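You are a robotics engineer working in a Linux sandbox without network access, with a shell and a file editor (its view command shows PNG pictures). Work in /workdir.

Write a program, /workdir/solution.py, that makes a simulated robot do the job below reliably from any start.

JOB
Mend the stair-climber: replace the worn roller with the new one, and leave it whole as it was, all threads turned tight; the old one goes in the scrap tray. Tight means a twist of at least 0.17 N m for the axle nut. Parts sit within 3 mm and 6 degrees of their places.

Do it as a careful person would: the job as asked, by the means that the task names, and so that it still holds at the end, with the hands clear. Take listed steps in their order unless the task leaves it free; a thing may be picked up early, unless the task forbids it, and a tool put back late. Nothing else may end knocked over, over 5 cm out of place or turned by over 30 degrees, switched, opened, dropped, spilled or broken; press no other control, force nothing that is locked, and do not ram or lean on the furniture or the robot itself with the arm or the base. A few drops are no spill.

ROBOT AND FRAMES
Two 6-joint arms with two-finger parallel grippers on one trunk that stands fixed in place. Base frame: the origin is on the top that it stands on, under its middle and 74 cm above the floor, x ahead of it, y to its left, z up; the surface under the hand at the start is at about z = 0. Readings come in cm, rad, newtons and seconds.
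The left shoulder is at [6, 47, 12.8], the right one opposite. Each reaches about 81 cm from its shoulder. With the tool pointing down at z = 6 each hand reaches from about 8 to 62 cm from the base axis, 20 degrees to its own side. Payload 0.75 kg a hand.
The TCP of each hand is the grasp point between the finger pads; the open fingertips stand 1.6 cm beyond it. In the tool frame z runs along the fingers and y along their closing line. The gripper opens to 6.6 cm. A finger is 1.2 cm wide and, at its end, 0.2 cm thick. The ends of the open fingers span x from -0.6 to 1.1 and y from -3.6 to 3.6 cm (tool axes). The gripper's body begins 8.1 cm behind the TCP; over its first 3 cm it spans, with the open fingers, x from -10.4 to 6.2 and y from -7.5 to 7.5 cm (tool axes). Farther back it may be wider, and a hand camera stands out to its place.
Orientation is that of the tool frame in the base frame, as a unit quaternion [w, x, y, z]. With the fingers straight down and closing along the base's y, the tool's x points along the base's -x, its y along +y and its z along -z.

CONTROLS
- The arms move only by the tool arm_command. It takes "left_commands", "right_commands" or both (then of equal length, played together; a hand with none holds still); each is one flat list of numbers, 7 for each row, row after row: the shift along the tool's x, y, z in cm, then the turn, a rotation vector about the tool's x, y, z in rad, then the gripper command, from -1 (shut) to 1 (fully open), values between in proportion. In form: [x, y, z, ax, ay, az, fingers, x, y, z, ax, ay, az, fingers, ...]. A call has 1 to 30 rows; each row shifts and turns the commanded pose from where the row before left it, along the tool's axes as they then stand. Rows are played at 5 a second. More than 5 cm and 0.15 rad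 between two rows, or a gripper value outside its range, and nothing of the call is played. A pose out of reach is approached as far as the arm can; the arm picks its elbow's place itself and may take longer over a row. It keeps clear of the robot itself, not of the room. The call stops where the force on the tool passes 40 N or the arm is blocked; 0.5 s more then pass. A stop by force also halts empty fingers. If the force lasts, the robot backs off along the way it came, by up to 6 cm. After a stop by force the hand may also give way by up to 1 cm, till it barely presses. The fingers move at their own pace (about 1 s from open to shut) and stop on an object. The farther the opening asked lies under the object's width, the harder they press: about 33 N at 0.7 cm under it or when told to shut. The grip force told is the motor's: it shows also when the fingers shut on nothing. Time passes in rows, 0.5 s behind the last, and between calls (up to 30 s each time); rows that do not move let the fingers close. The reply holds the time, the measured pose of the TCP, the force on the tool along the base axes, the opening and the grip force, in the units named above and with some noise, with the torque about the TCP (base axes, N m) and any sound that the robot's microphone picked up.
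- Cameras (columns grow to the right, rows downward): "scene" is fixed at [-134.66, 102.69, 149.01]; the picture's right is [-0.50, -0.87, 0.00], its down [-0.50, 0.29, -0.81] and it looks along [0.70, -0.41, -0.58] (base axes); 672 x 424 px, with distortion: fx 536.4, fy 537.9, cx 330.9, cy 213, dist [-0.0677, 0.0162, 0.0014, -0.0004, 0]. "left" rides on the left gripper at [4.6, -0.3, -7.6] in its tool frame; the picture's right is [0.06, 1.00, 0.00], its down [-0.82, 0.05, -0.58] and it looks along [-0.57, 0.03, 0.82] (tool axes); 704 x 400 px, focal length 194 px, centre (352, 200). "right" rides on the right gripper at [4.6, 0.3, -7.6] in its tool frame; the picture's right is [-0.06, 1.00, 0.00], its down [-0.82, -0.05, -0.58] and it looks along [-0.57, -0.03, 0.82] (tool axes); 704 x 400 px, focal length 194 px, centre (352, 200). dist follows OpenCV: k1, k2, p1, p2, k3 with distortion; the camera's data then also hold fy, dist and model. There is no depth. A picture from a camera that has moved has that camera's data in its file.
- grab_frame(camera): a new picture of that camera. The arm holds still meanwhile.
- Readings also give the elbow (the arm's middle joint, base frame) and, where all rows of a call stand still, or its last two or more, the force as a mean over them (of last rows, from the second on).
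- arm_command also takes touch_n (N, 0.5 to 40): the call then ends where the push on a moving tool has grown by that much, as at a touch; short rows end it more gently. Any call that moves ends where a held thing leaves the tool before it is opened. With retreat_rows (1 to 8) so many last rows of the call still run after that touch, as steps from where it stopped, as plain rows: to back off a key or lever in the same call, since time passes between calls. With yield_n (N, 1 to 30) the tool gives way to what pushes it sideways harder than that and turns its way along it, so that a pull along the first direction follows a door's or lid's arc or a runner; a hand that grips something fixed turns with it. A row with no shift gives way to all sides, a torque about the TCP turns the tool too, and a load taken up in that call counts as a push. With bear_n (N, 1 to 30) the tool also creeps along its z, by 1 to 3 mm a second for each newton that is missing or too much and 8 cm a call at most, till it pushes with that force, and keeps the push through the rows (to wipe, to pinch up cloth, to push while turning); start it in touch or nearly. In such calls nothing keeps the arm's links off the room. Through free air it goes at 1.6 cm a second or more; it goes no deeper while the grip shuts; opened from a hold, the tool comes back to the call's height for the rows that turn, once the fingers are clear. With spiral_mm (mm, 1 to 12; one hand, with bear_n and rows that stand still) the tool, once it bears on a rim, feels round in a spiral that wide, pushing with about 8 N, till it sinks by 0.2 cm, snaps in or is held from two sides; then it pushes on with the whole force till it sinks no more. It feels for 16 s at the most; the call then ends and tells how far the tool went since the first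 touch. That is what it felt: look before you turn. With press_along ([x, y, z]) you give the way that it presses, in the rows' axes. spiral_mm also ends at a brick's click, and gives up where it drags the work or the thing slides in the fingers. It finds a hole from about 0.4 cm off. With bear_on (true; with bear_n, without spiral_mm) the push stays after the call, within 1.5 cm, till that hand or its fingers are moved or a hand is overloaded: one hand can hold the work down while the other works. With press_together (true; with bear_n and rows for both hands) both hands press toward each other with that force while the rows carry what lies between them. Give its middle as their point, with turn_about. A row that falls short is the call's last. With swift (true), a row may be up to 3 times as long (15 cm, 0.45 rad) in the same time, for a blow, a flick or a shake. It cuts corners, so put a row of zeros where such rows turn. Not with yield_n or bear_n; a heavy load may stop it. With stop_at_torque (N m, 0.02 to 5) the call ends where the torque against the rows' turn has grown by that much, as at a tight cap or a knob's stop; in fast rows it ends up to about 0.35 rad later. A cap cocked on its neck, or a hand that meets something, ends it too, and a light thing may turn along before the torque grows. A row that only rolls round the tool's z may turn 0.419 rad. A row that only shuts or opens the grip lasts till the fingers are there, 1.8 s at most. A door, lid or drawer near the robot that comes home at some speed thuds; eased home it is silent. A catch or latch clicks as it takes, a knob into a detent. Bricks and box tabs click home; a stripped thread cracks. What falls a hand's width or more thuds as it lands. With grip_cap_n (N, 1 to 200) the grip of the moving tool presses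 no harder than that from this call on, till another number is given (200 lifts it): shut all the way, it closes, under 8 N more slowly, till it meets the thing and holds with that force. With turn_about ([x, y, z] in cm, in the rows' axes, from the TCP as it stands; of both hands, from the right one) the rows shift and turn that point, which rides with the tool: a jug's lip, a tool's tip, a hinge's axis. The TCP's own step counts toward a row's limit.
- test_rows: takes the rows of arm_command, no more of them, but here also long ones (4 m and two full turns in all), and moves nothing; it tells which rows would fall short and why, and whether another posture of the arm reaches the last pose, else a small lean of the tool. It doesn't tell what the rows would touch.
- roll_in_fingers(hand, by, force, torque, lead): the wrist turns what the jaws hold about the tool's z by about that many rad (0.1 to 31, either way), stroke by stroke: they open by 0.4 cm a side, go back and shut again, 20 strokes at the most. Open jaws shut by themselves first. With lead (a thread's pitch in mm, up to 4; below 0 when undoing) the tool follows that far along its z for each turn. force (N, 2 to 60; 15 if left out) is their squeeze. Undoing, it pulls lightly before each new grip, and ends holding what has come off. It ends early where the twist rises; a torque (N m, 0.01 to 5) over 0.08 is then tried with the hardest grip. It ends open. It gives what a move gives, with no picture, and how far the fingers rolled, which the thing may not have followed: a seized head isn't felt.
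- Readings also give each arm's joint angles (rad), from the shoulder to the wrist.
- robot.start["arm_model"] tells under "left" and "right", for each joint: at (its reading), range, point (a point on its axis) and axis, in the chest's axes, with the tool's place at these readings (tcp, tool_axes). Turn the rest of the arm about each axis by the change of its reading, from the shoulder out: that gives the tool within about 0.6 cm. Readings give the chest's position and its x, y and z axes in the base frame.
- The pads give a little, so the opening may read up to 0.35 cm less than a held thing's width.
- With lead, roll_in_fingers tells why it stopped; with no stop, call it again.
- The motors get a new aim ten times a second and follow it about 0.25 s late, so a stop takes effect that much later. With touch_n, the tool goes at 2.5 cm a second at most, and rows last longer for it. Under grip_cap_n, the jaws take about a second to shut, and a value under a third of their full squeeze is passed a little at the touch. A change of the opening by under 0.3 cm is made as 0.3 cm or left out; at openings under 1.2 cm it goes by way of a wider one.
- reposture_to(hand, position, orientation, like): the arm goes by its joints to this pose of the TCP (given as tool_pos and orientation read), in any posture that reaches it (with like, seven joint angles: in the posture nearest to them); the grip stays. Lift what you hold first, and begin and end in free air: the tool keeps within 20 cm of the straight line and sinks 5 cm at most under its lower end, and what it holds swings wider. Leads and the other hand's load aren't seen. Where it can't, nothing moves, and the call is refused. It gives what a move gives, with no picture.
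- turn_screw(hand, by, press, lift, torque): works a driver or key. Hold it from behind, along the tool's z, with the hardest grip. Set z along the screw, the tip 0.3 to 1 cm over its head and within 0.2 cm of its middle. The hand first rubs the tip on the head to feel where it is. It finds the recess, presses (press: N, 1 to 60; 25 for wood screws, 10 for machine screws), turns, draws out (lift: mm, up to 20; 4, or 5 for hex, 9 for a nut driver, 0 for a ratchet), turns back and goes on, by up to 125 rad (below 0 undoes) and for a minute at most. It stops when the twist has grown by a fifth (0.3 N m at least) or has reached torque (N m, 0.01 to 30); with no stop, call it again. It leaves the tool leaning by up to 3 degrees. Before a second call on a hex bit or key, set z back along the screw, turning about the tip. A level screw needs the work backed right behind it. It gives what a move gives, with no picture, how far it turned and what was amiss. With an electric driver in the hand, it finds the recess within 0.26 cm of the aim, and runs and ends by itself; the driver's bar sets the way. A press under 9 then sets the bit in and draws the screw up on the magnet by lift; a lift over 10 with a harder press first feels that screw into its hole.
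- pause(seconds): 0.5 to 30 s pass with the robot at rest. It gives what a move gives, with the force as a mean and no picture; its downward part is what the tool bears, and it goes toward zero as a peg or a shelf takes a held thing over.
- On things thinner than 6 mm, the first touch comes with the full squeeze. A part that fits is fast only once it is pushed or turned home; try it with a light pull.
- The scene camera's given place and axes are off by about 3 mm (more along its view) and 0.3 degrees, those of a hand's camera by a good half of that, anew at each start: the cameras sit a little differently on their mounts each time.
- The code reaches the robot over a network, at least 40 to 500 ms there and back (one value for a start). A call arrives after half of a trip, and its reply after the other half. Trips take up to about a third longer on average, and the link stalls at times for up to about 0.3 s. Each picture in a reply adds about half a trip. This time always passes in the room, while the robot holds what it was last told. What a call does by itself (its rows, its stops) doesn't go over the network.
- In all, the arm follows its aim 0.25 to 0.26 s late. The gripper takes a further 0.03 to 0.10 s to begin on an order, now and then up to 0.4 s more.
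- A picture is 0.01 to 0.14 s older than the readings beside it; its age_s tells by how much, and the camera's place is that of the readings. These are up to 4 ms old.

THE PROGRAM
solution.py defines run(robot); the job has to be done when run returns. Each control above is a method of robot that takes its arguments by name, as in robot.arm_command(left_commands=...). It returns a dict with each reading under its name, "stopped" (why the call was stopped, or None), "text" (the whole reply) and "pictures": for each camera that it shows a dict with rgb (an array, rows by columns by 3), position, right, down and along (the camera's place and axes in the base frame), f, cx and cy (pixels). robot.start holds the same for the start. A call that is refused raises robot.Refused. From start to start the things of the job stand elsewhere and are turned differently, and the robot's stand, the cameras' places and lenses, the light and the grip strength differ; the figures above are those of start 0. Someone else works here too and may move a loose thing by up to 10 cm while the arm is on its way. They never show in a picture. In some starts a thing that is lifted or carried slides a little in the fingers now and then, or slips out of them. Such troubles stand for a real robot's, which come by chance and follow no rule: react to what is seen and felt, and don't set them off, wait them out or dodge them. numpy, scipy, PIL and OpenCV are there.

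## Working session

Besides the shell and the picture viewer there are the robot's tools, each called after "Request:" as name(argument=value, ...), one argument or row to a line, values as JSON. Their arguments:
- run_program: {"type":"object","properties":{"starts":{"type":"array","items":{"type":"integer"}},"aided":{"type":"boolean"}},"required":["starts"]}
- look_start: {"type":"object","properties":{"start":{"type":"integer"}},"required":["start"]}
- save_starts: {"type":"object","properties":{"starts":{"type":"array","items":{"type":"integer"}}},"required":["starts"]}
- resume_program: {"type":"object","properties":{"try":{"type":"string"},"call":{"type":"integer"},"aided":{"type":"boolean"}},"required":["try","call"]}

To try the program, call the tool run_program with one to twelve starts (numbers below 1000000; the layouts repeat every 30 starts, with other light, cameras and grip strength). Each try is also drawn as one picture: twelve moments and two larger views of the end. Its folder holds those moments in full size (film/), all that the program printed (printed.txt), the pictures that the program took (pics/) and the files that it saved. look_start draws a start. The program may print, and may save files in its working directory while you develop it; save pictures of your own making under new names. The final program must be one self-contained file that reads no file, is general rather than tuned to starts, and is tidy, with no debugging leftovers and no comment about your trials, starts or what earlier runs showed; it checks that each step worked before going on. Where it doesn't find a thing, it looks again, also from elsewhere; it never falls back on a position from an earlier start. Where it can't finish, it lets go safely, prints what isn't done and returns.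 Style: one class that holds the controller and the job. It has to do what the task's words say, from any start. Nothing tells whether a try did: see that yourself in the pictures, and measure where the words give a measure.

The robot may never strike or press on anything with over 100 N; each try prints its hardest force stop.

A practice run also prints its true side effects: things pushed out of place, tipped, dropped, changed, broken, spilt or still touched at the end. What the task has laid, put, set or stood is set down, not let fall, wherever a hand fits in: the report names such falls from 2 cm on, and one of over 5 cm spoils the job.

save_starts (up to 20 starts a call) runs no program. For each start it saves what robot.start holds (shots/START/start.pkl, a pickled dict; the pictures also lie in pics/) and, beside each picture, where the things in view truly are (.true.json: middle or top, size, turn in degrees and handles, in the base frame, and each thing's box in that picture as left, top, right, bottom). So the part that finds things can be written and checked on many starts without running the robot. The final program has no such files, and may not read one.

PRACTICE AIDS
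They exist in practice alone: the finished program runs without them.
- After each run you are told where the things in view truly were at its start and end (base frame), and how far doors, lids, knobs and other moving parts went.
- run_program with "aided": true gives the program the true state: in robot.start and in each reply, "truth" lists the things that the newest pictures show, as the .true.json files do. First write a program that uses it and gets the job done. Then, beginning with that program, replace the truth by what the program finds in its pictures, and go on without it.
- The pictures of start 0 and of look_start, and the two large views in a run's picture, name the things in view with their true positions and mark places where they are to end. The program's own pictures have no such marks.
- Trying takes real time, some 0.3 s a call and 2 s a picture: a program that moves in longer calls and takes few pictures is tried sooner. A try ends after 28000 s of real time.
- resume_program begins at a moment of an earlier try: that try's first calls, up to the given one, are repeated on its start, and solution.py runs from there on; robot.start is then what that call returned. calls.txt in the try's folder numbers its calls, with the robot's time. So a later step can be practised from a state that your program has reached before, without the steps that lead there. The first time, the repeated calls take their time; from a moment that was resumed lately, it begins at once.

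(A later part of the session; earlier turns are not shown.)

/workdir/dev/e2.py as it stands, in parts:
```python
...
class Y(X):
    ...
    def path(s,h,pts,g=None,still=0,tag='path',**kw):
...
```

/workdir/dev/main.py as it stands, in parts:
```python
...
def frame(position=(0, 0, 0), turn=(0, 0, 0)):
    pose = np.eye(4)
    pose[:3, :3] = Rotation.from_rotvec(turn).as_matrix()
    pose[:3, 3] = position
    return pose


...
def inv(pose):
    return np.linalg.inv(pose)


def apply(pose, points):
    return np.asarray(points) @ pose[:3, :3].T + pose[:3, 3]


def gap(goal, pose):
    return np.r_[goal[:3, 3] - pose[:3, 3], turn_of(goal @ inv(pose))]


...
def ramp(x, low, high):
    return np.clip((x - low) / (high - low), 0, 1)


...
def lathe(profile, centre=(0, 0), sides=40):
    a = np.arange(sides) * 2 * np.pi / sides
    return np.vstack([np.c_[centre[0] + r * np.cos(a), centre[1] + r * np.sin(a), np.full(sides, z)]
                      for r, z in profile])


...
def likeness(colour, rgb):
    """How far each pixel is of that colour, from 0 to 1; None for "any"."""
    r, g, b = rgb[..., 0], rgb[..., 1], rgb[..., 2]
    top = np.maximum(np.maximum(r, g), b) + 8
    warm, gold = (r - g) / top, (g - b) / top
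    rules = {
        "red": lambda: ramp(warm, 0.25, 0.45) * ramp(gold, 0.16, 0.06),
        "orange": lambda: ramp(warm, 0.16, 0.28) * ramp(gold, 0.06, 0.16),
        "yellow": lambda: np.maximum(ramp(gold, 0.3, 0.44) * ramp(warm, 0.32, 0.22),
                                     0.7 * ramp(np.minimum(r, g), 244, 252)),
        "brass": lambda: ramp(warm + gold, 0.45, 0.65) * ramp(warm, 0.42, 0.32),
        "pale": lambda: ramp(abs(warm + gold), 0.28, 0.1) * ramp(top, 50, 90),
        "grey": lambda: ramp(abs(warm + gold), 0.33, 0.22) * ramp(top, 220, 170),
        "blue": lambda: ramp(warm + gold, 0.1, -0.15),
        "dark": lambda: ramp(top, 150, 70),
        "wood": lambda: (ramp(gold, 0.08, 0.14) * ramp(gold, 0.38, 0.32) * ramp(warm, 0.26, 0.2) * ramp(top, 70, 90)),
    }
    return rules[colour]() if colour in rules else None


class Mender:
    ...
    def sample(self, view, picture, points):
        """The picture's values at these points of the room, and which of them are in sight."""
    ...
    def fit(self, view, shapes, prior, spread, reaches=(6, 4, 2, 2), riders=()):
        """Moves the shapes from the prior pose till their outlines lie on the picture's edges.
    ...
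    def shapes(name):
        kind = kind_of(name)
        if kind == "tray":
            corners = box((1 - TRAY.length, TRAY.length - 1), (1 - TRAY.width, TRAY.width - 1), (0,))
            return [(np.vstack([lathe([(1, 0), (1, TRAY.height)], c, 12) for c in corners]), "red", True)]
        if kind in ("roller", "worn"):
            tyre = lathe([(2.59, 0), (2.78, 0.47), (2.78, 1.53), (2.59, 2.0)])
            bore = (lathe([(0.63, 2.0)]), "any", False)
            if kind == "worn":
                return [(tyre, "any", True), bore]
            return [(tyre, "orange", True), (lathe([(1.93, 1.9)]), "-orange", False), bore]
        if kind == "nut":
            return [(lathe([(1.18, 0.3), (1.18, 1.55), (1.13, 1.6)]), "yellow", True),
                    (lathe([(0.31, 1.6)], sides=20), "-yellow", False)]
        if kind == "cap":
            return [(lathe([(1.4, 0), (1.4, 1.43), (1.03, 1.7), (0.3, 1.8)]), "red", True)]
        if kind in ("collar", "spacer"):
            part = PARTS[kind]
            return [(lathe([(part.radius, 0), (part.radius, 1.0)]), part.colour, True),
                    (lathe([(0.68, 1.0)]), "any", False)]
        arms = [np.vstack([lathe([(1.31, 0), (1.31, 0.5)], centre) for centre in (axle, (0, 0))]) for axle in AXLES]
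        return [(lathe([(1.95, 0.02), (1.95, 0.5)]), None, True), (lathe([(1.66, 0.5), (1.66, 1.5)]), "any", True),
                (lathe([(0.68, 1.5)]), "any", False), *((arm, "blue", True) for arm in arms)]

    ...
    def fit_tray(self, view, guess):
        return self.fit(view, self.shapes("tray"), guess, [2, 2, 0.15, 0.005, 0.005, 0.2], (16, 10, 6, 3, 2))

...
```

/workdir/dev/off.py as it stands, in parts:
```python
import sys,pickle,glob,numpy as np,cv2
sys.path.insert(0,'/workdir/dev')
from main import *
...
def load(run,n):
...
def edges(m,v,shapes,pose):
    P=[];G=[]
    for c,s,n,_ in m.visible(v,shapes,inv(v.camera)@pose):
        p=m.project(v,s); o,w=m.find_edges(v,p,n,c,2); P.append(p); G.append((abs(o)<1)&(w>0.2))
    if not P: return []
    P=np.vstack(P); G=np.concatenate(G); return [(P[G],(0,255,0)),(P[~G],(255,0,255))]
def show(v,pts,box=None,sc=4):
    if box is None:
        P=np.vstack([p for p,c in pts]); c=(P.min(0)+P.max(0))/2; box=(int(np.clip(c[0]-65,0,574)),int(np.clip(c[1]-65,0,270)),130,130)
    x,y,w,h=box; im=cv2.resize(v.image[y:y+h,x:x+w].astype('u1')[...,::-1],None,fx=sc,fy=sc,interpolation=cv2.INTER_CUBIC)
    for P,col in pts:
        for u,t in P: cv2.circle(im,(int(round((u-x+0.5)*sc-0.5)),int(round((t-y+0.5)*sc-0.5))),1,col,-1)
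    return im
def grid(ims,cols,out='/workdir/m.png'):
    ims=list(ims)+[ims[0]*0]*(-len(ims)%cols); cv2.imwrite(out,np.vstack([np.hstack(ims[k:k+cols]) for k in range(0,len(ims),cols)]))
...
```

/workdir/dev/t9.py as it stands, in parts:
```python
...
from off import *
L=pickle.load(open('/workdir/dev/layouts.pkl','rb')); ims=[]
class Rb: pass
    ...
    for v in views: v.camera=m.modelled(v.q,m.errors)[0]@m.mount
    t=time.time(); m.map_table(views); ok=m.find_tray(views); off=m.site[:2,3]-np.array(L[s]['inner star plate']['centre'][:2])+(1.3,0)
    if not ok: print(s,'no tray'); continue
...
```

View /workdir/m.png

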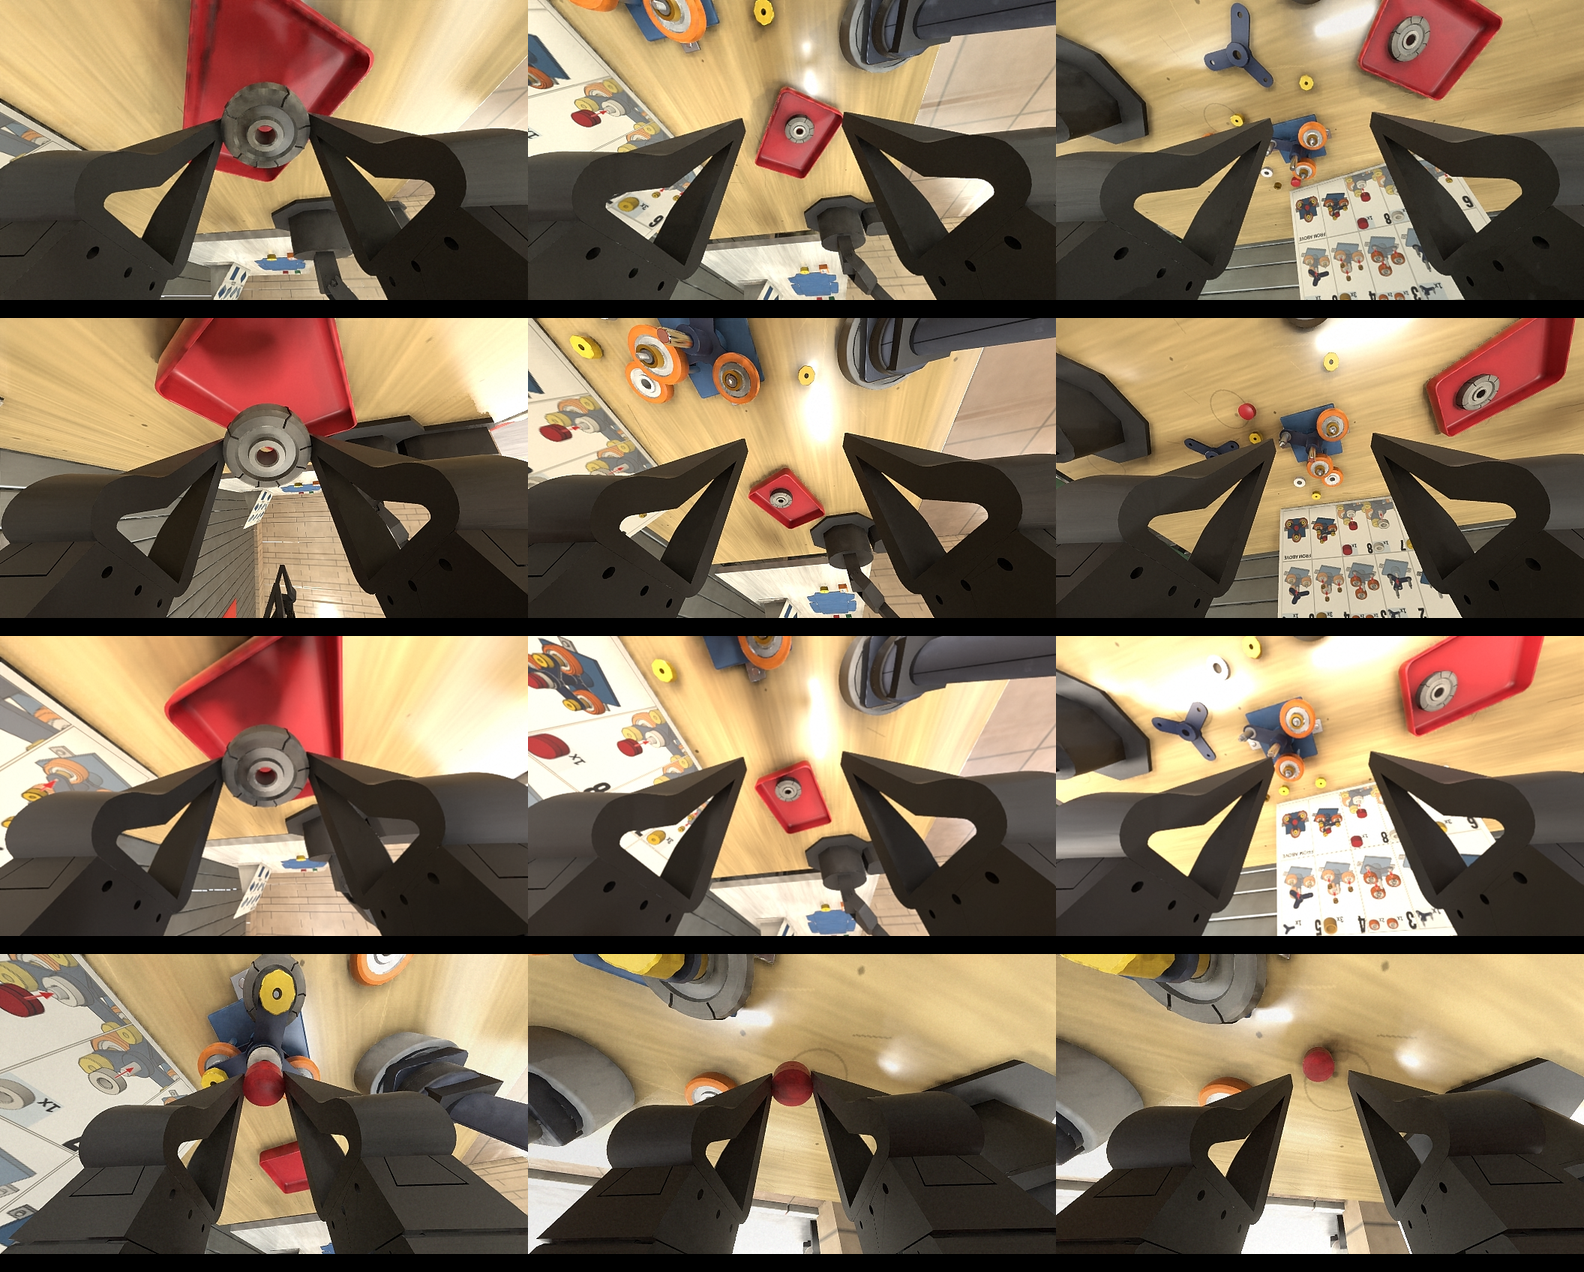

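```bash
cd /workdir && cat > dev/t10.py <<'E'
import sys; sys.path.insert(0,'/workdir/dev')
from off import *
ims=[]
for n in (37,40,54):
    m,v,d=load('018_start0',n)
    if m.held: pose=v.camera@inv(m.mount)@m.held.pose
    else: pose=m.loose['cap']
    e=edges(m,v,m.shapes('cap'),pose); c=np.vstack([p for p,_ in e]).mean(0).astype(int)
    box=(c[0]-45,c[1]-45,90,90)
    ims.append(show(v,e,box,5)); ims.append(show(v,[],box,5))
    a=likeness('red',v.image)[box[1]:box[1]+90,box[0]:box[0]+90]; ims.append(cv2.cvtColor(cv2.resize((a*255).astype('u1'),None,fx=5,fy=5,interpolation=0),cv2.COLOR_GRAY2BGR))
    print(v.image[c[1]-32:c[1]+32:4,c[0]].astype(int).tolist())
grid(ims,3)
E
python dev/t10.py; grep -h "fit " runs/018_start*/raw.txt | awk '{k=$3; n[k]++; if($4<0.7) print FILENAME,$0}' | head -60
```

```text
[[153, 143, 128], [159, 62, 58], [169, 49, 47], [190, 53, 51], [149, 45, 47], [149, 45, 45], [145, 41, 40], [148, 48, 48], [143, 52, 53], [134, 57, 58], [130, 56, 58], [139, 55, 58], [141, 46, 47], [144, 43, 47], [152, 46, 47], [164, 47, 48]]
[[154, 121, 76], [114, 56, 36], [85, 27, 10], [118, 57, 43], [91, 23, 21], [99, 26, 24], [102, 29, 25], [88, 27, 23], [87, 23, 22], [106, 33, 32], [121, 44, 44], [133, 51, 47], [140, 52, 49], [134, 53, 50], [143, 59, 55], [162, 62, 59]]
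[[107, 82, 53], [107, 54, 36], [107, 35, 28], [125, 40, 38], [140, 42, 38], [161, 47, 47], [154, 49, 48], [150, 51, 50], [154, 56, 54], [149, 52, 51], [152, 66, 62], [160, 68, 64], [167, 99, 76], [182, 157, 106], [202, 173, 123], [217, 186, 129]]
- [40]    fit look_in_hand 0.48 25 d [ 0. -0.  0.] [ 0. -0.  0.]
- [54]    fit fit_loose 0.56 29 d [ 4.2  0.6 -0. ] [-0.   0.  -1.9]
- [223]    fit look_in_hand 0.62 36 d [ 0.1 -0.7 -1.3] [ 0.2  0.1 -0.3]
- [382]    fit fit_loose 0.09 13 d [-4.2  0.1 -0. ] [ 0.  -0.  -1.1]
- [19]    fit fit_tray 0.67 42 d [-1.5 -3.3 -0. ] [-0.   0.  -0.8]
- [379]    fit fit_tray 0.57 68 d [ 1.2 -5.6 -3.1] [-0.1 -0.  -0. ]
- [397]    fit fit_tray 0.55 67 d [ 1.5 -5.2 -3.1] [-0.1 -0.  -0.8]
- [19]    fit fit_tray 0.68 66 d [-3.  -0.7 -2.8] [-0.2 -0.1  0.4]
- [19]    fit fit_tray 0.35 28 d [-3.7 -2.6 -0. ] [-0.   0.   0.9]
- [19]    fit fit_tray 0.50 89 d [-5.9 -6.6 -0.3] [-0.   0.   0.9]
- [70]    fit look_in_hand 0.60 52 d [0.2 0.3 0.2] [ 0.  -0.1 -0.1]
- [70]    fit look_in_hand 0.59 51 d [ 0.2 -0.1  0.8] [-0.4 -1.4 -0.6]
- [488]    fit fit_tray 0.55 106 d [ -4.3 -10.   -0.6] [ 0.  -0.1 -0. ]
- [506]    fit fit_tray 0.58 63 d [-1.3 -6.9 -3.1] [-0.1  0.  -1. ]
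- [508]    fit fit_tray 0.52 100 d [-2.  -6.8 -2.3] [-0.1  0.2  0.2]
- [515]    fit fit_tray 0.56 102 d [-4.4 -8.1 -1.6] [-0.2 -0.  -0.1]
- [517]    fit fit_tray 0.68 38 d [26.3  6.6 -0.4] [-0.1 -0.   6. ]
- [525]    fit fit_loose 0.05 8 d [-3.4 -0.7  0. ] [ 0. -0.  0.]
```

View /workdir/m.png

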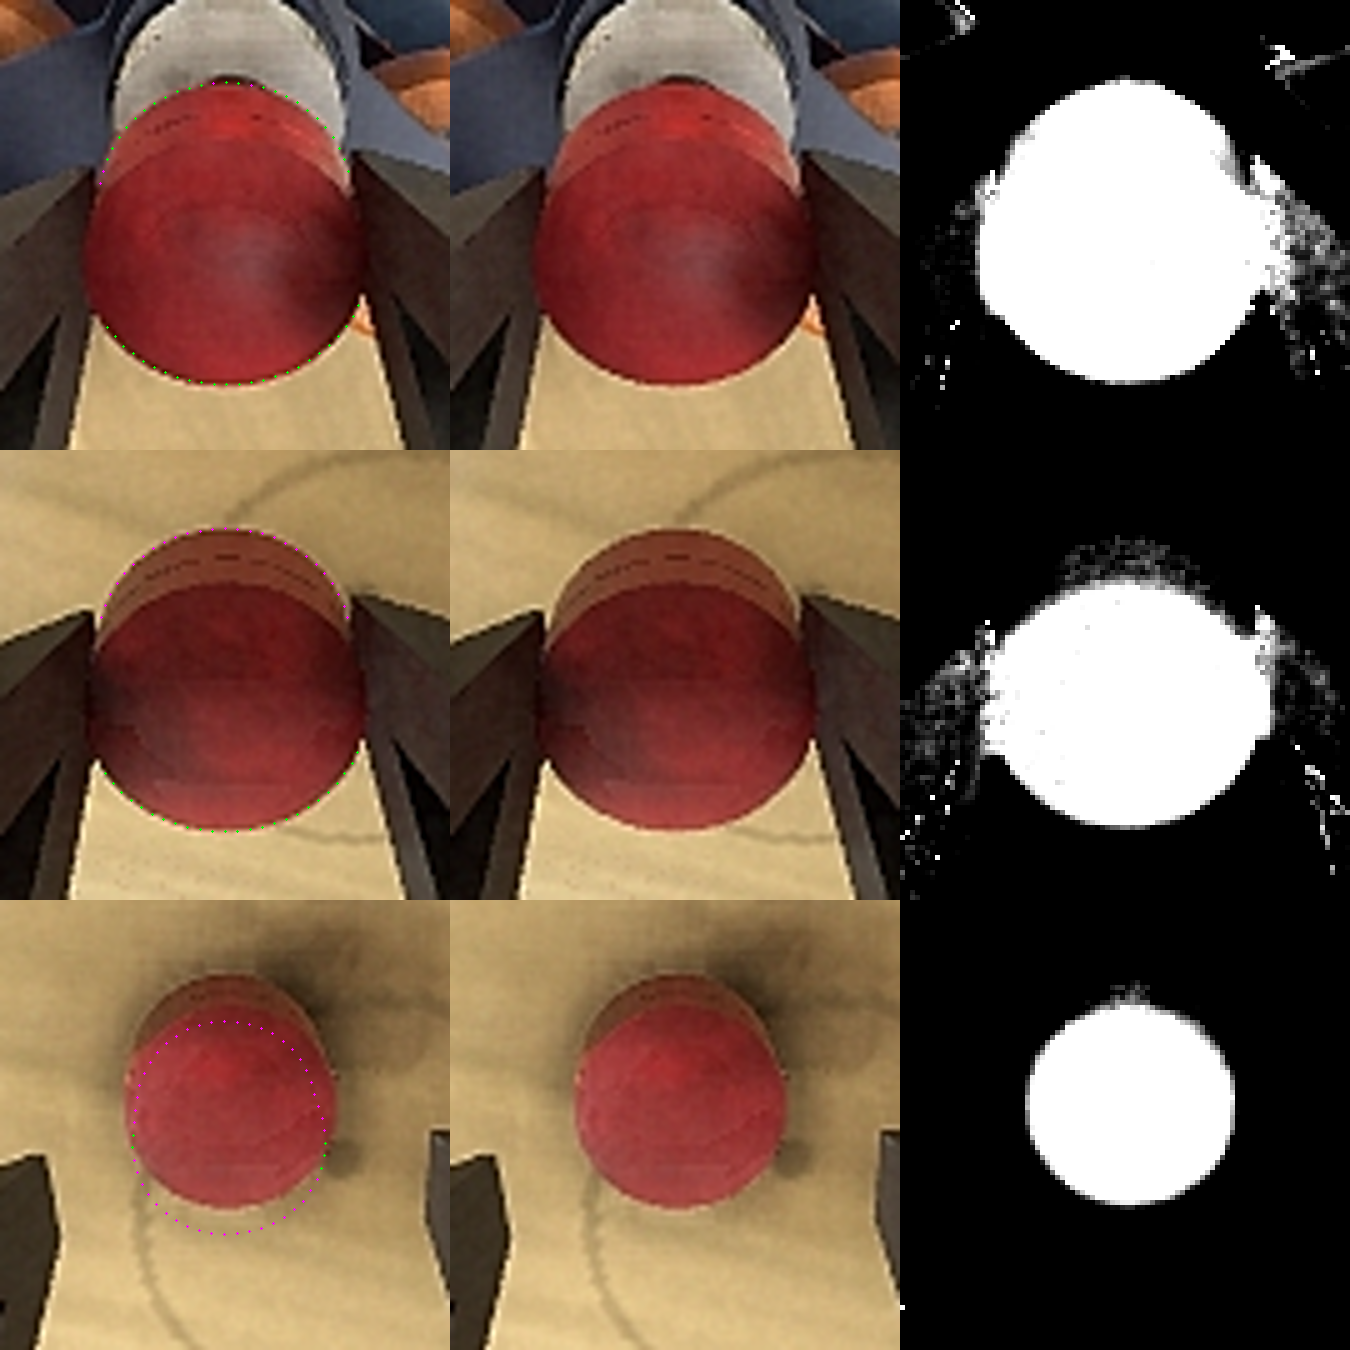

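```bash
cd /workdir && awk -F'[][]' '$2>=362 && $2<=369' runs/018_start0/raw.txt | cut -c1-220; echo; grep -n "nut1" runs/018_start9/log.txt | cut -c1-220 | head -50; ls runs/018_start0; grep -n "^366\| 366" runs/018_start0/calls.txt | cut -c1-300
```

```text
[362] 564.4 glide<straddle<unmount tip [-2.52 -4.63  4.22] ax [-0.1 -0.4] j6 0.21 lag [-2  5  1 19  4 -6] F [-0.2, -4.4, 1.5] Tz -0.02 w 6.57
[363] 565.3 snap<snap<look tip [-2.54 -4.62  4.2 ] ax [-0.1 -0.4] j6 0.21 lag [-2  5  1 18  4 -6] F [-1.1, -3.9, 2.0] Tz -0.02 w 6.57
[364]    fit sight 0.74 466 d [0.3 0.2 0.1] [ 0.2 -0.2 -0.4]
[365] 567.1 jaws<grip<unmount tip [-2.54 -4.65  4.14] ax [-0.1 -0.7] j6 0.21 lag [ -4   3   1  21   4 -10] F [-0.3, -3.3, 3.6] Tz -0.01 w 5.4
[366] 569.8 move<rise<unmount tip [-2.67 -4.5   8.25] ax [-0.5 -0.8] j6 0.21 lag [-3 -9 -4 13  5 -2] F [1.2, 2.9, 1.8] Tz 0.0 w 0.0 PART [-1.5  1.6 41.1] [0.4 0.1]
[367] 570.6 relax<recover<persist tip [-2.67 -4.51  8.24] ax [-0.5 -0.8] j6 0.21 lag [-3 -9 -4 13  6 -2] F [-0.3, 3.8, 0.5] Tz 0.03 w 0.0
[368] 571.9 jaws<recover<persist tip [-2.62 -4.53  8.23] ax [-0.4 -0.8] j6 0.21 lag [-3 -9 -4 16  6 -2] F [-0.2, 1.9, 0.2] Tz 0.0 w 1.2
[369] 574.0 move<rise<recover tip [-2.69 -4.58 13.12] ax [-0.6 -1.1] j6 0.21 lag [ -3 -28 -15  13  12  -1] F [0.3, 0.8, -6.2] Tz 0.01 w 1.2

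43:[164] straddle (nut1,[19.45 -0.93  7.35],1.29,_) -> [19.44 -0.99  7.35] tip [-2.68  4.33  7.83] ax [-0.2 -0.4] j6 0.00 lag [-3  9 -3 10 -1  0] F [-0.6, -0.2, 3.7] Tz 0.05 w 3.85
44:[199] grip (nut1,[19.44 -0.99  7.8 ]) -> None tip [-2.77  4.47  7.75] ax [ 0.2 -0.2] j6 -2.84 lag [ -3   0  -9  12   9 -10] F [0.9, 3.8, 3.9] Tz -0.04 w 2.31 PART [-1.1  0.7  6. ] [0. 0.]
45:[201]   held nut1 [ 0.5 -0.1 16. ] [0.1 0.1]
46:[208] grip (nut1,[19.44 -0.99  7.8 ]) -> None tip [-2.76  4.42  7.96] ax [-0.4 -0.7] j6 -2.85 lag [-2  0 -9 10  8 -2] F [2.2, 6.2, 3.3] Tz 0.0 w 2.33 PART [-0.2  0.4  6. ] [-0. -0.]
47:[210]   held nut1 [-0.3 -0.2 17.4] [-0.6 -0. ]
48:[217] grip (nut1,[19.44 -0.99  7.8 ]) -> None tip [-2.82  4.47  7.92] ax [ 0.  -1.2] j6 -2.85 lag [ -3  -1 -10  11   8  -2] F [0.4, -0.9, 0.0] Tz 0.0 w 2.35 PART [-0.5  0.4  6. ] [0. 0.]
49:[219]   held nut1 [ 0.7 -0.1 17.2] [-0.7  0.6]
50:[226] grip (nut1,[19.44 -0.99  7.8 ]) -> None tip [-2.83  4.55  7.9 ] ax [ 0.4 -1.6] j6 -2.84 lag [ -3   0 -12  11  10  -5] F [1.5, 2.4, 1.5] Tz 0.02 w 2.38 PART [-1.1  0.1  6. ] [-0.  0.]
51:[228]   held nut1 [ 0.8 -0.3 17.4] [-0.8  1.1]
52:[235] grip (nut1,[19.44 -0.99  7.8 ]) -> None tip [-2.69  4.66  7.96] ax [ 0.4 -1.6] j6 -2.85 lag [ 0  0 -9 10 10  1] F [-0.8, -3.3, -0.1] Tz 0.0 w 2.38 PART [-0.9 -0.8  6. ] [-0. -0.]
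53:[237]   held nut1 [-0.3 -0.2 17.8] [-1.  1.]
54:[244] grip (nut1,[19.44 -0.99  7.8 ]) -> None tip [-2.69  4.69  7.94] ax [ 1.  -1.8] j6 -2.84 lag [ -3   0 -10  15   9  -6] F [0.5, 2.8, 1.0] Tz -0.06 w 2.38 PART [-1.1 -1.   5.9] [ 0. -0.]
55:[246]   held nut1 [ 0.  -0.4 17.7] [-0.6  1.8]
56:[253] grip (nut1,[19.44 -0.99  7.8 ]) -> None tip [-2.67  4.73  8.17] ax [ 1.  -1.5] j6 -2.85 lag [-2  2 -9 14  6 -2] F [-1.3, -6.4, -0.1] Tz -0.01 w 2.4 PART [-1.4 -1.6  6. ] [-0. -0.]
57:[255]   held nut1 [-0.1 -0.3 20.1] [-0.6  1.6]
58:[262] grip (nut1,[19.44 -0.99  7.8 ]) -> None tip [-2.61  4.84  8.32] ax [ 1.1 -1.4] j6 -2.85 lag [-2 -1 -8 12  9  0] F [-1.0, -3.9, -1.2] Tz -0.03 w 2.4 PART [-2. -2.  6.] [ 0. -0.]
59:[264]   held nut1 [-0.5 -0.4 21.2] [-0.3  1.6]
60:[266]   X unscrew (nut1,[19.44 -0.99  7.35],-2.85,2.85) RuntimeError('the nut does not come off')
61:[266]   X take_off (nut1) RuntimeError('the nut does not come off')
64:[276] straddle (nut1,[19.5  -0.68  7.35],1.29,_) -> [19.56 -0.73  7.35] tip [-2.59  4.66  7.78] ax [0.2 0.4] j6 0.01 lag [ -1  18 -17  15  16   3] F [1.3, 1.4, 3.6] Tz 0.01 w 3.89
65:[314] grip (nut1,[19.56 -0.73  7.8 ]) -> None tip [-2.53  4.7   7.79] ax [0.4 0.4] j6 -2.85 lag [ -2   1 -13  12  12  -1] F [0.9, 2.2, 1.3] Tz -0.03 w 2.31 PART [-0.1  0.   6. ] [ 0. -0.]
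66:[316]   held nut1 [ 0.2  0.  15.9] [0.8 0.1]
67:[323] grip (nut1,[19.56 -0.73  7.8 ]) -> None tip [-2.54  4.61  7.96] ax [0.3 0. ] j6 -2.85 lag [ -2   0 -14  12  11  -1] F [0.3, 1.2, 0.5] Tz -0.03 w 2.31 PART [ 0.6 -0.3  6. ] [-0.  0.]
68:[325]   held nut1 [-0.7 -0.1 17.5] [0.4 0.2]
69:[325] unscrew (nut1,[19.56 -0.73  7.35],-2.85,2.85) -> None tip [-2.56  4.71  8.16] ax [0.3 0.3] j6 -2.85 lag [ -2 -24 -14  11  12   5] F [3.0, 10.4, -1.5] Tz -0.01 w 2.31 PART [-0.  -0.   8.1] [ 0.  -0.1]
70:[328]   held nut1 [-0.7 -0.1 17.5] [0.6 0.1]
71:[328] choose_place (nut1) -> ([10.5  1.   0. ],0.95) 
72:[332]   held nut1 [-0.8 -0.1 17.5] [0.8 0.1]
74:[345] take_off (nut1) -> None 
75:[345] STATE take_offnut1 real 854 clock 540.6
calls.txt
film
film.png
log.txt
pics
printed.txt
raw.txt
solution.py
state_survey.pkl
state_take_offcap.pkl
state_take_offcollar.pkl
state_take_offnut0.pkl
state_take_offnut1.pkl
state_take_offnut2.pkl
state_take_offplate.pkl
state_take_offspacer.pkl
v
232:232 366.4 s arm_command
366:366 569.8 s arm_command
```

```bash
cd /workdir && awk -F'[][]' '$2>=195 && $2<=222' runs/018_start9/raw.txt | cut -c1-220; echo; awk -F'[][]' '$2>=203 && $2<=226' runs/018_start0/raw.txt | cut -c1-220
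```

```text
[195] 299.8 jaws<stroke<unscrew tip [-2.75  4.42  7.78] ax [ 0.1 -0.3] j6 -2.42 lag [-2  0 -7 12  4 -7] F [-1.7, -4.3, -1.5] Tz -0.03 w 3.41
[196] 303.0 roll<stroke<unscrew tip [-2.73  4.44  7.77] ax [ 0.2 -0.3] j6 2.84 lag [-2  0 -7 12  6  9] F [0.6, 5.1, 1.9] Tz 0.03 w 3.41
[197] 304.2 jaws<stroke<unscrew tip [-2.73  4.44  7.77] ax [ 0.2 -0.3] j6 2.85 lag [-3  0 -7 12  6 -1] F [-0.3, -2.0, -0.1] Tz 0.04 w 2.31
[198] 307.5 roll<stroke<unscrew tip [-2.78  4.48  7.76] ax [ 0.2 -0.2] j6 -2.83 lag [ -3   0  -9  12   9 -17] F [0.6, 3.6, 2.0] Tz 0.01 w 2.31
[199] 308.5 jaws<grip<unscrew tip [-2.77  4.47  7.75] ax [ 0.2 -0.2] j6 -2.84 lag [ -3   0  -9  12   9 -10] F [0.9, 3.8, 3.9] Tz -0.04 w 2.31
[200] 309.9 heave<unscrew<unmount tip [-2.73  4.44  7.82] ax [ 0.3 -0.2] j6 -2.85 lag [ -3 -27  -9  13   8  -2] F [3.1, 9.4, -3.1] Tz 0.02 w 2.31 PART [-0.6  0.4  6.6] [-0.1 -0. ]
[201]    fit look_in_hand 0.93 54 d [ 0.4  0.9 -0.4] [-0.2  0.  -0.1]
[201]    fit sight 0.79 279 d [ 0.9  1.6 -1.3] [ 0.7 -0.7 -0.4]
[202] 310.9 relax<let_go<unscrew tip [-2.71  4.39  7.95] ax [-0.3 -0.8] j6 -2.85 lag [-2  0 -9 13  8 -2] F [2.5, 4.4, 1.0] Tz 0.06 w 2.31 PART [0.5 0.7 7.5] [0.5 0.7]
[203] 312.5 jaws<let_go<unscrew tip [-2.72  4.39  7.97] ax [-0.3 -0.8] j6 -2.85 lag [-2  0 -9 13  7 -2] F [-2.1, -5.2, -1.8] Tz 0.0 w 3.52 PART [0.5 0.7 7.7] [0.5 0.8]
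[204] 313.5 jaws<stroke<unscrew tip [-2.7   4.4   7.97] ax [-0.3 -0.8] j6 -2.85 lag [-2 -1 -8 13  6 -2] F [-0.7, -3.2, -1.8] Tz -0.01 w 3.52
[205] 316.9 roll<stroke<unscrew tip [-2.73  4.4   7.97] ax [-0.3 -0.8] j6 2.84 lag [-3 -1 -8 12  6 13] F [0.2, 2.1, 0.4] Tz 0.01 w 3.52
[206] 318.1 jaws<stroke<unscrew tip [-2.75  4.44  7.96] ax [-0.4 -0.7] j6 2.85 lag [-3 -1 -8 11  8  5] F [1.8, 6.3, 2.9] Tz 0.05 w 2.33
[207] 321.4 roll<stroke<unscrew tip [-2.73  4.4   7.98] ax [-0.3 -0.8] j6 -2.84 lag [ -3   0  -8  13   6 -14] F [-1.6, -3.7, -0.8] Tz 0.0 w 2.33
[208] 322.4 jaws<grip<unscrew tip [-2.76  4.42  7.96] ax [-0.4 -0.7] j6 -2.85 lag [-2  0 -9 10  8 -2] F [2.2, 6.2, 3.3] Tz 0.0 w 2.33
[209] 323.9 heave<unscrew<unmount tip [-2.72  4.39  8.04] ax [-0.3 -0.7] j6 -2.85 lag [ -2 -26 -10  12   8  -2] F [2.0, 9.0, -2.6] Tz 0.0 w 2.33 PART [0.2 0.1 6.8] [-0.1 -0. ]
[210]    fit look_in_hand 0.97 57 d [-0.3 -0.   0.2] [-0.2  0.1  0.1]
[210]    fit sight 0.85 303 d [-0.2  0.2  0.2] [ 0.6  0.3 -0.4]
[211] 324.8 relax<let_go<unscrew tip [-2.73  4.49  7.95] ax [ 0.1 -1.2] j6 -2.85 lag [ -2  -1 -10  12   9  -1] F [1.8, 7.9, 2.4] Tz 0.0 w 2.33 PART [0.3 0.6 6.1] [-0.4  0.7]
[212] 326.4 jaws<let_go<unscrew tip [-2.74  4.45  7.94] ax [ 0.  -1.2] j6 -2.85 lag [ -2  -1 -10  12   8  -1] F [-2.4, -7.0, -2.6] Tz 0.02 w 3.52 PART [0.1 0.3 6. ] [-0.4  0.7]
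[213] 327.4 jaws<stroke<unscrew tip [-2.73  4.47  7.95] ax [ 0.1 -1.2] j6 -2.85 lag [-2 -1 -9 12  8 -1] F [-1.8, -6.3, -1.8] Tz 0.01 w 3.52
[214] 330.8 roll<stroke<unscrew tip [-2.78  4.44  7.95] ax [ 0.  -1.3] j6 2.84 lag [ -3  -1 -10  11   6  12] F [-1.2, -4.1, -0.8] Tz 0.0 w 3.52
[215] 332.0 jaws<stroke<unscrew tip [-2.81  4.46  7.95] ax [-0.1 -1.3] j6 2.85 lag [-2 -1 -9  9  6  2] F [0.2, 0.0, 0.3] Tz 0.0 w 2.35
[216] 335.4 roll<stroke<unscrew tip [-2.83  4.47  7.92] ax [ 0.  -1.3] j6 -2.84 lag [ -4  -1 -10  12   8  -9] F [-0.1, -1.7, -1.0] Tz 0.02 w 2.35
[217] 336.4 jaws<grip<unscrew tip [-2.82  4.47  7.92] ax [ 0.  -1.2] j6 -2.85 lag [ -3  -1 -10  11   8  -2] F [0.4, -0.9, 0.0] Tz 0.0 w 2.35
[218] 337.8 heave<unscrew<unmount tip [-2.79  4.46  7.96] ax [ 0.1 -1.2] j6 -2.85 lag [ -3 -27 -11  13   8  -2] F [1.8, 6.4, -2.8] Tz 0.0 w 2.35 PART [-0.2  0.3  6.4] [-0.1 -0. ]
[219]    fit look_in_hand 0.92 56 d [0.4 0.8 0. ] [-0.3  0.2  0.2]
[219]    fit sight 0.84 295 d [-0.2  0.  -0.3] [ 0.5  0.2 -0. ]
[220] 338.7 relax<let_go<unscrew tip [-2.81  4.54  7.93] ax [ 0.3 -1.6] j6 -2.85 lag [ -2  -1 -10  10   8  -1] F [3.3, 7.2, 2.6] Tz 0.01 w 2.35 PART [-0.1  1.4  6.1] [-0.1  0.7]
[221] 340.4 jaws<let_go<unscrew tip [-2.81  4.54  7.93] ax [ 0.3 -1.6] j6 -2.85 lag [ -2  -1 -10  10   8  -1] F [-1.8, -5.4, -1.8] Tz 0.01 w 3.56 PART [-0.2  1.3  6.1] [-0.1  0.7]
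[222] 341.3 jaws<stroke<unscrew tip [-2.81  4.54  7.93] ax [ 0.3 -1.6] j6 -2.85 lag [ -2  -1 -10  10   8  -1] F [-2.6, -5.5, -1.5] Tz -0.02 w 3.56

[203] 320.6 roll<stroke<unscrew tip [-2.59  4.5   7.8 ] ax [-0.3 -0.3] j6 2.84 lag [-5 -6  2 13  0 11] F [-0.1, 0.0, 0.4] Tz -0.03 w 3.45
[204] 321.9 jaws<stroke<unscrew tip [-2.53  4.5   7.81] ax [-0.1 -0.3] j6 2.86 lag [-6 -6  2 16  0 -5] F [-0.6, -1.7, -0.3] Tz 0.0 w 2.31
[205] 325.6 roll<stroke<unscrew tip [-2.53  4.56  7.81] ax [-0.1 -0.1] j6 -2.84 lag [-6 -6  3 16  2 -9] F [0.0, 4.8, 3.8] Tz -0.01 w 2.31
[206] 326.7 jaws<grip<unscrew tip [-2.55  4.58  7.8 ] ax [-0.2  0. ] j6 -2.85 lag [-5 -5  1 14  6 -3] F [1.2, 4.0, 3.2] Tz 0.0 w 2.31
[207] 328.2 heave<unscrew<unmount tip [-2.55  4.54  7.95] ax [-0.2  0. ] j6 -2.85 lag [ -5 -35   2  14   2  -2] F [0.9, 5.4, -3.8] Tz -0.01 w 2.31 PART [-0.5 -0.1  7.5] [0. 0.]
[208]    fit look_in_hand 0.90 52 d [ 1.2  2.2 -0.5] [-0.2  0.2  0. ]
[208]    fit look_in_hand 0.88 50 d [ 0.8  2.  -0.9] [-0.2  1.6  0.8]
[208]    fit sight 0.91 311 d [ 0.5  0.8 -0.4] [-0.3 -0.3 -0.4]
[209] 329.4 relax<let_go<unscrew tip [-2.58  4.43  8.05] ax [-0.4  0.4] j6 -2.85 lag [-7 -9  0 13  0 -8] F [-0.1, -3.2, 0.3] Tz 0.01 w 2.31 PART [0.2 0.5 8.1] [ 0.5 -0.1]
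[210] 330.6 jaws<let_go<unscrew tip [-2.58  4.54  8.12] ax [-0.5  0.6] j6 -2.85 lag [-7 -9  4 12  1 -6] F [-1.3, -8.0, -2.6] Tz -0.03 w 3.51 PART [0.2 1.7 8.8] [ 0.5 -0.3]
[211] 331.7 jaws<stroke<unscrew tip [-2.57  4.57  8.14] ax [-0.5  0.6] j6 -2.85 lag [ -7 -10   5  12   0  -6] F [-1.3, -7.4, -1.1] Tz 0.04 w 3.51
[212] 335.2 roll<stroke<unscrew tip [-2.48  4.54  8.11] ax [-0.2  0.5] j6 2.84 lag [ -6 -10   4  16   1   6] F [0.4, 0.0, -0.5] Tz 0.0 w 3.51
[213] 336.9 jaws<stroke<unscrew tip [-2.57  4.52  8.1 ] ax [-0.4  0.5] j6 2.85 lag [-6 -9  3 12  1 -4] F [0.8, 2.4, 0.9] Tz 0.06 w 2.31
[214] 340.4 roll<stroke<unscrew tip [-2.48  4.5   8.1 ] ax [-0.2  0.5] j6 -2.83 lag [ -7  -9   3  18   1 -22] F [1.0, 3.3, 1.3] Tz 0.0 w 2.31
[215] 341.4 jaws<grip<unscrew tip [-2.49  4.49  8.1 ] ax [-0.2  0.5] j6 -2.84 lag [ -7  -9   3  17   1 -12] F [1.5, 2.8, 2.1] Tz -0.03 w 2.31
[216] 342.9 heave<unscrew<unmount tip [-2.5   4.52  8.31] ax [-0.2  0.8] j6 -2.84 lag [ -6 -33   3  16   1  -9] F [1.9, 7.8, -2.6] Tz 0.01 w 2.31 PART [-0.  -0.3  8. ] [ 0.  -0.3]
[217]    fit look_in_hand 0.95 55 d [0.3 0.7 0.1] [-0.1  0.2 -0.2]
[217]    fit sight 0.93 307 d [-0.5  0.5 -0.1] [ 0.3  0.  -0.6]
[218] 344.8 move<rise<unmount tip [-2.48  4.5   9.48] ax [-0.3  0. ] j6 -2.84 lag [ -6 -33  -9  16   8  -8] F [0.3, 0.8, -5.6] Tz 0.02 w 2.31 PART [ 0.  -0.2 19.9] [0.2 0.5]
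[219] 345.7 snap<snap<look tip [-2.47  4.52  9.53] ax [-0.3  0.1] j6 -2.84 lag [ -6 -33  -8  16   7  -8] F [-0.4, 1.4, -6.6] Tz 0.02 w 2.31 PART [ 0.1 -0.  20.3] [0.2 0.5]
[220]    fit look_in_hand 0.95 55 d [-0.   0.1  0.1] [-0.   0.2 -0.1]
[220]    fit sight 0.94 284 d [ 0.2  0.1 -0.3] [0.1 0.1 0.1]
[221] 347.8 move<rise<travel tip [-2.49  4.57 12.93] ax [-0.2 -0.3] j6 -2.84 lag [ -6 -32 -12  16  12  -8] F [0.4, 1.9, -5.8] Tz -0.02 w 2.31 PART [ 0.   0.4 54.5] [0.4 0.9]
[222] 353.7 move<travel<park tip [-14.94 -12.46   5.47] ax [0.3 0.3] j6 -0.03 lag [ -6   7   0  24   5 -11] F [-1.9, 0.1, 5.3] Tz -0.06 w 2.31
[223]    fit look_in_hand 0.62 36 d [ 0.1 -0.7 -1.3] [ 0.2  0.1 -0.3]
[224] 356.2 move<glide<park tip [-14.79 -12.42   1.69] ax [0.3 0.3] j6 -0.03 lag [ -2   8  -2  25   9 -19] F [0.4, 0.9, 4.5] Tz -0.01 w 2.31
[225] 357.3 glide<park<take_off tip [-14.93 -12.57   1.17] ax [ 0.1 -0.6] j6 -0.04 lag [  1   5   1  25  -1 -11] F [1.0, -2.2, 4.5] Tz 0.06 w 2.31
[226] 358.5 glide<park<take_off tip [-15.05 -12.32   1.  ] ax [-0.  0.] j6 -0.04 lag [ 0  2  5 25 -2 -8] F [1.1, -1.2, 3.9] Tz 0.05 w 2.31
```

```bash
cd /workdir && cat > dev/t10.py <<'E'
import sys; sys.path.insert(0,'/workdir/dev')
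from off import *
L=pickle.load(open('/workdir/dev/layouts.pkl','rb'))
ims=[]
for s,n in ((9,508),(9,488),(1,377),(1,379),(16,362),(1,361)):
    m,v,d=load(f'018_start{s}',n)
    off=m.site[:2,3]-np.array(L[s]['inner star plate']['centre'][:2])+(1.3,0); T=L[s]['scrap']
    pose=frame((*(T['top'][:2]+off),0),(0,0,np.radians(T['yaw'])))
    f=m.fit_tray(v,pose); print(s,n,round(f.share,2),f.count,gap(f.pose,pose))
    e=edges(m,v,m.shapes('tray'),f.pose); c=np.vstack([p for p,_ in e]).mean(0).astype(int)
    box=(int(np.clip(c[0]-125,0,454)),int(np.clip(c[1]-125,0,150)),250,250)
    ims.append(show(v,e,box,2))
    w=m.loose.get('worn')
    if not m.held:
        P=apply(frame(w[:3,3]+(0,0,2.4)),lathe([(2.3,0),(1.4,0)],sides=6)); print(m.sample(v,v.image,P)[0].astype(int).tolist())
grid(ims,3)
E
python dev/t10.py
```

```text
9 508 0.51 98 [ 0.25  0.41 -0.18 -0.    0.   -0.01]
[[131, 121, 103], [100, 92, 77], [56, 46, 29], [84, 65, 52], [103, 85, 72], [154, 138, 121], [201, 190, 169], [192, 182, 162], [172, 163, 143], [191, 181, 161], [200, 189, 169], [181, 171, 151]]
9 488 0.55 106 [ 0.09  0.15 -0.06  0.   -0.   -0.02]
1 377 0.88 137 [ 0.38  0.36 -0.44 -0.01  0.   -0.01]
[[142, 136, 122], [159, 149, 138], [158, 149, 134], [157, 150, 134], [148, 145, 131], [139, 131, 116], [147, 142, 131], [164, 160, 145], [165, 158, 146], [161, 157, 143], [166, 160, 146], [141, 138, 126]]
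1 379 0.59 71 [ 0.38  0.06 -0.27 -0.    0.   -0.01]
[[155, 148, 132], [169, 156, 142], [154, 106, 99], [158, 147, 133], [157, 150, 134], [151, 144, 130], [188, 182, 167], [187, 181, 165], [185, 180, 164], [184, 180, 163], [183, 179, 162], [128, 122, 107]]
16 362 0.94 153 [ 0.03  0.6  -0.46 -0.    0.    0.01]
[[170, 153, 138], [186, 120, 109], [220, 89, 85], [200, 178, 160], [190, 171, 151], [196, 180, 161], [209, 190, 171], [164, 149, 131], [166, 150, 131], [226, 207, 184], [157, 141, 122], [217, 201, 181]]
1 361 0.92 197 [ 0.24  0.03 -0.45 -0.   -0.   -0.01]
```

View /workdir/m.png

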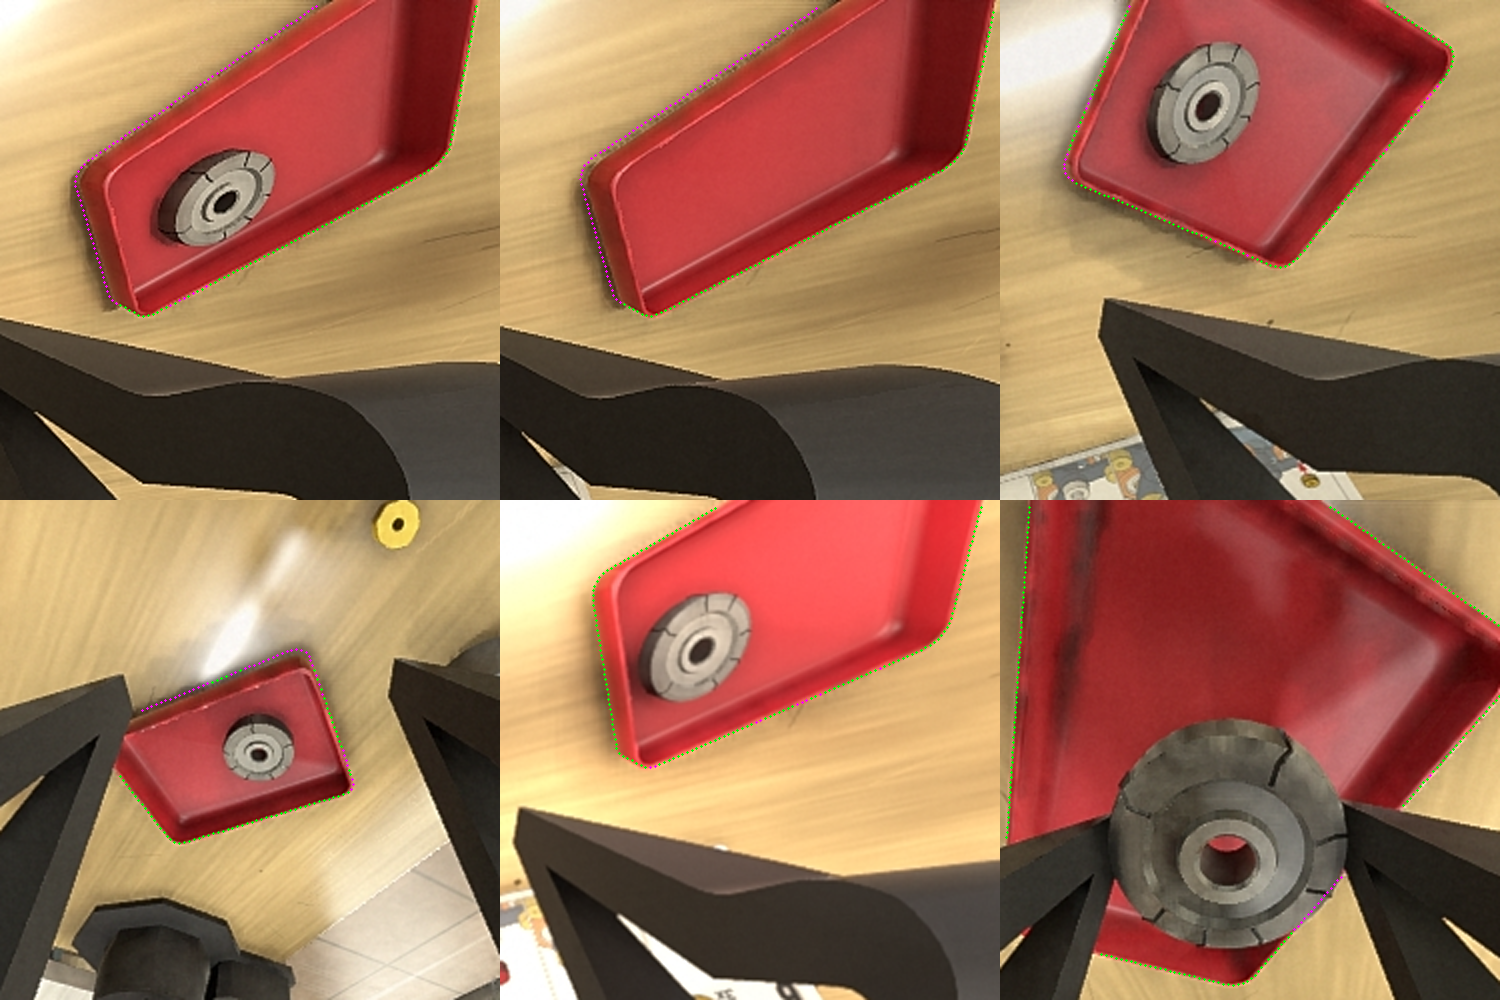

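```bash
cd /workdir && python - <<'E'
s=open('dev/main.py').read()
def rep(a,b,n=1):
    global s
    assert s.count(a)>=1,a
    assert n==0 or s.count(a)==n,(a,s.count(a))
    s=s.replace(a,b)
rep('''        "orange": lambda:''','''        "ruddy": lambda: ramp(warm, 0.22, 0.38) * ramp(gold, 0.34, 0.24),
        "orange": lambda:''')
rep('ramp(top, 220, 170)','ramp(top, 252, 235)')
rep('for c in corners]), "red", True)','for c in corners]), "ruddy", True)')
rep('(0.3, 1.8)]), "red", True)','(0.3, 1.8)]), "ruddy", True)')
open('dev/main.py','w').write(s)
E
cat > dev/t10.py <<'E'
import sys; sys.path.insert(0,'/workdir/dev')
from off import *
import itertools
L=pickle.load(open('/workdir/dev/layouts.pkl','rb'))
V=[]
for s,n in ((9,508),(9,488),(9,506),(1,375),(1,377),(1,379),(16,362),(16,360),(1,361),(0,372),(0,374),(16,350),(9,491)):
    m,v,d=load(f'018_start{s}',n)
    off=m.site[:2,3]-np.array(L[s]['inner star plate']['centre'][:2])+(1.3,0); T=L[s]['scrap']
    V.append((m,v,frame((*(T['top'][:2]+off),0),(0,0,np.radians(T['yaw'])))))
res=[]
for dl,h,ins,r in itertools.product((0,-0.15,-0.3),(3.0,2.8),(0,0.3,0.6),(1,0.7)):
    c=box((r-8.5-dl,8.5+dl-r),(r-6-dl,6+dl-r),(0,)); sh=[(np.vstack([lathe([(r-ins,0),(r,h)],p,12) for p in c]),'ruddy',True)]
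    F=[m.fit(v,sh,p,[2,2,0.15,0.005,0.005,0.2],(10,6,3,2)) for m,v,p in V]
    G=np.array([gap(f.pose,p) for f,(m,v,p) in zip(F,V)])
    res.append((round(np.mean([f.share for f in F]),3),dl,h,ins,r,G[:,:3].mean(0),G[:,:3].std(0)))
for r in sorted(res,key=lambda r:-r[0])[:12]: print(*r)
for n in (37,40,54):
    m,v,d=load('018_start0',n)
    pose=v.camera@inv(m.mount)@m.held.pose if m.held else m.loose['cap']
    f=m.fit(v,m.shapes('cap'),pose,[1,1,0.12,0.01,0.01,0.15],(12,8,4,2,2)); print(f.share,f.count,gap(f.pose,pose))
E
python dev/t10.py
```

```text
0.919 -0.15 3.0 0.3 1 [ 0.04 -0.25  0.13] [0.23 0.12 0.21]
0.915 0 2.8 0.3 1 [ 0.1   0.   -0.02] [0.2  0.14 0.15]
0.913 0 3.0 0.3 1 [ 0.12  0.06 -0.24] [0.2  0.16 0.13]
0.911 0 2.8 0 1 [ 0.19  0.38 -0.26] [0.19 0.24 0.1 ]
0.911 -0.15 2.8 0.3 1 [ 0.03 -0.29  0.35] [0.24 0.1  0.23]
0.907 -0.15 2.8 0 1 [0.13 0.1  0.08] [0.18 0.18 0.12]
0.897 -0.15 2.8 0.3 0.7 [ 0.03 -0.29  0.34] [0.24 0.12 0.22]
0.895 -0.15 3.0 0 1 [ 0.15  0.16 -0.15] [0.19 0.22 0.11]
0.895 -0.15 3.0 0.3 0.7 [ 0.04 -0.24  0.12] [0.23 0.12 0.2 ]
0.893 -0.15 2.8 0 0.7 [0.13 0.11 0.07] [0.18 0.18 0.12]
0.89 0 2.8 0 0.7 [ 0.2   0.39 -0.27] [0.19 0.26 0.1 ]
0.886 -0.15 3.0 0 0.7 [ 0.15  0.17 -0.15] [0.19 0.21 0.11]
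0.9423076923076923 49 [ 0.01 -0.01  0.04 -0.    0.   -0.02]
1.0 52 [ 0. -0.  0.  0. -0. -0.]
0.4423076923076923 23 [ 0.42  0.19  0.03 -0.   -0.   -0.01]
```

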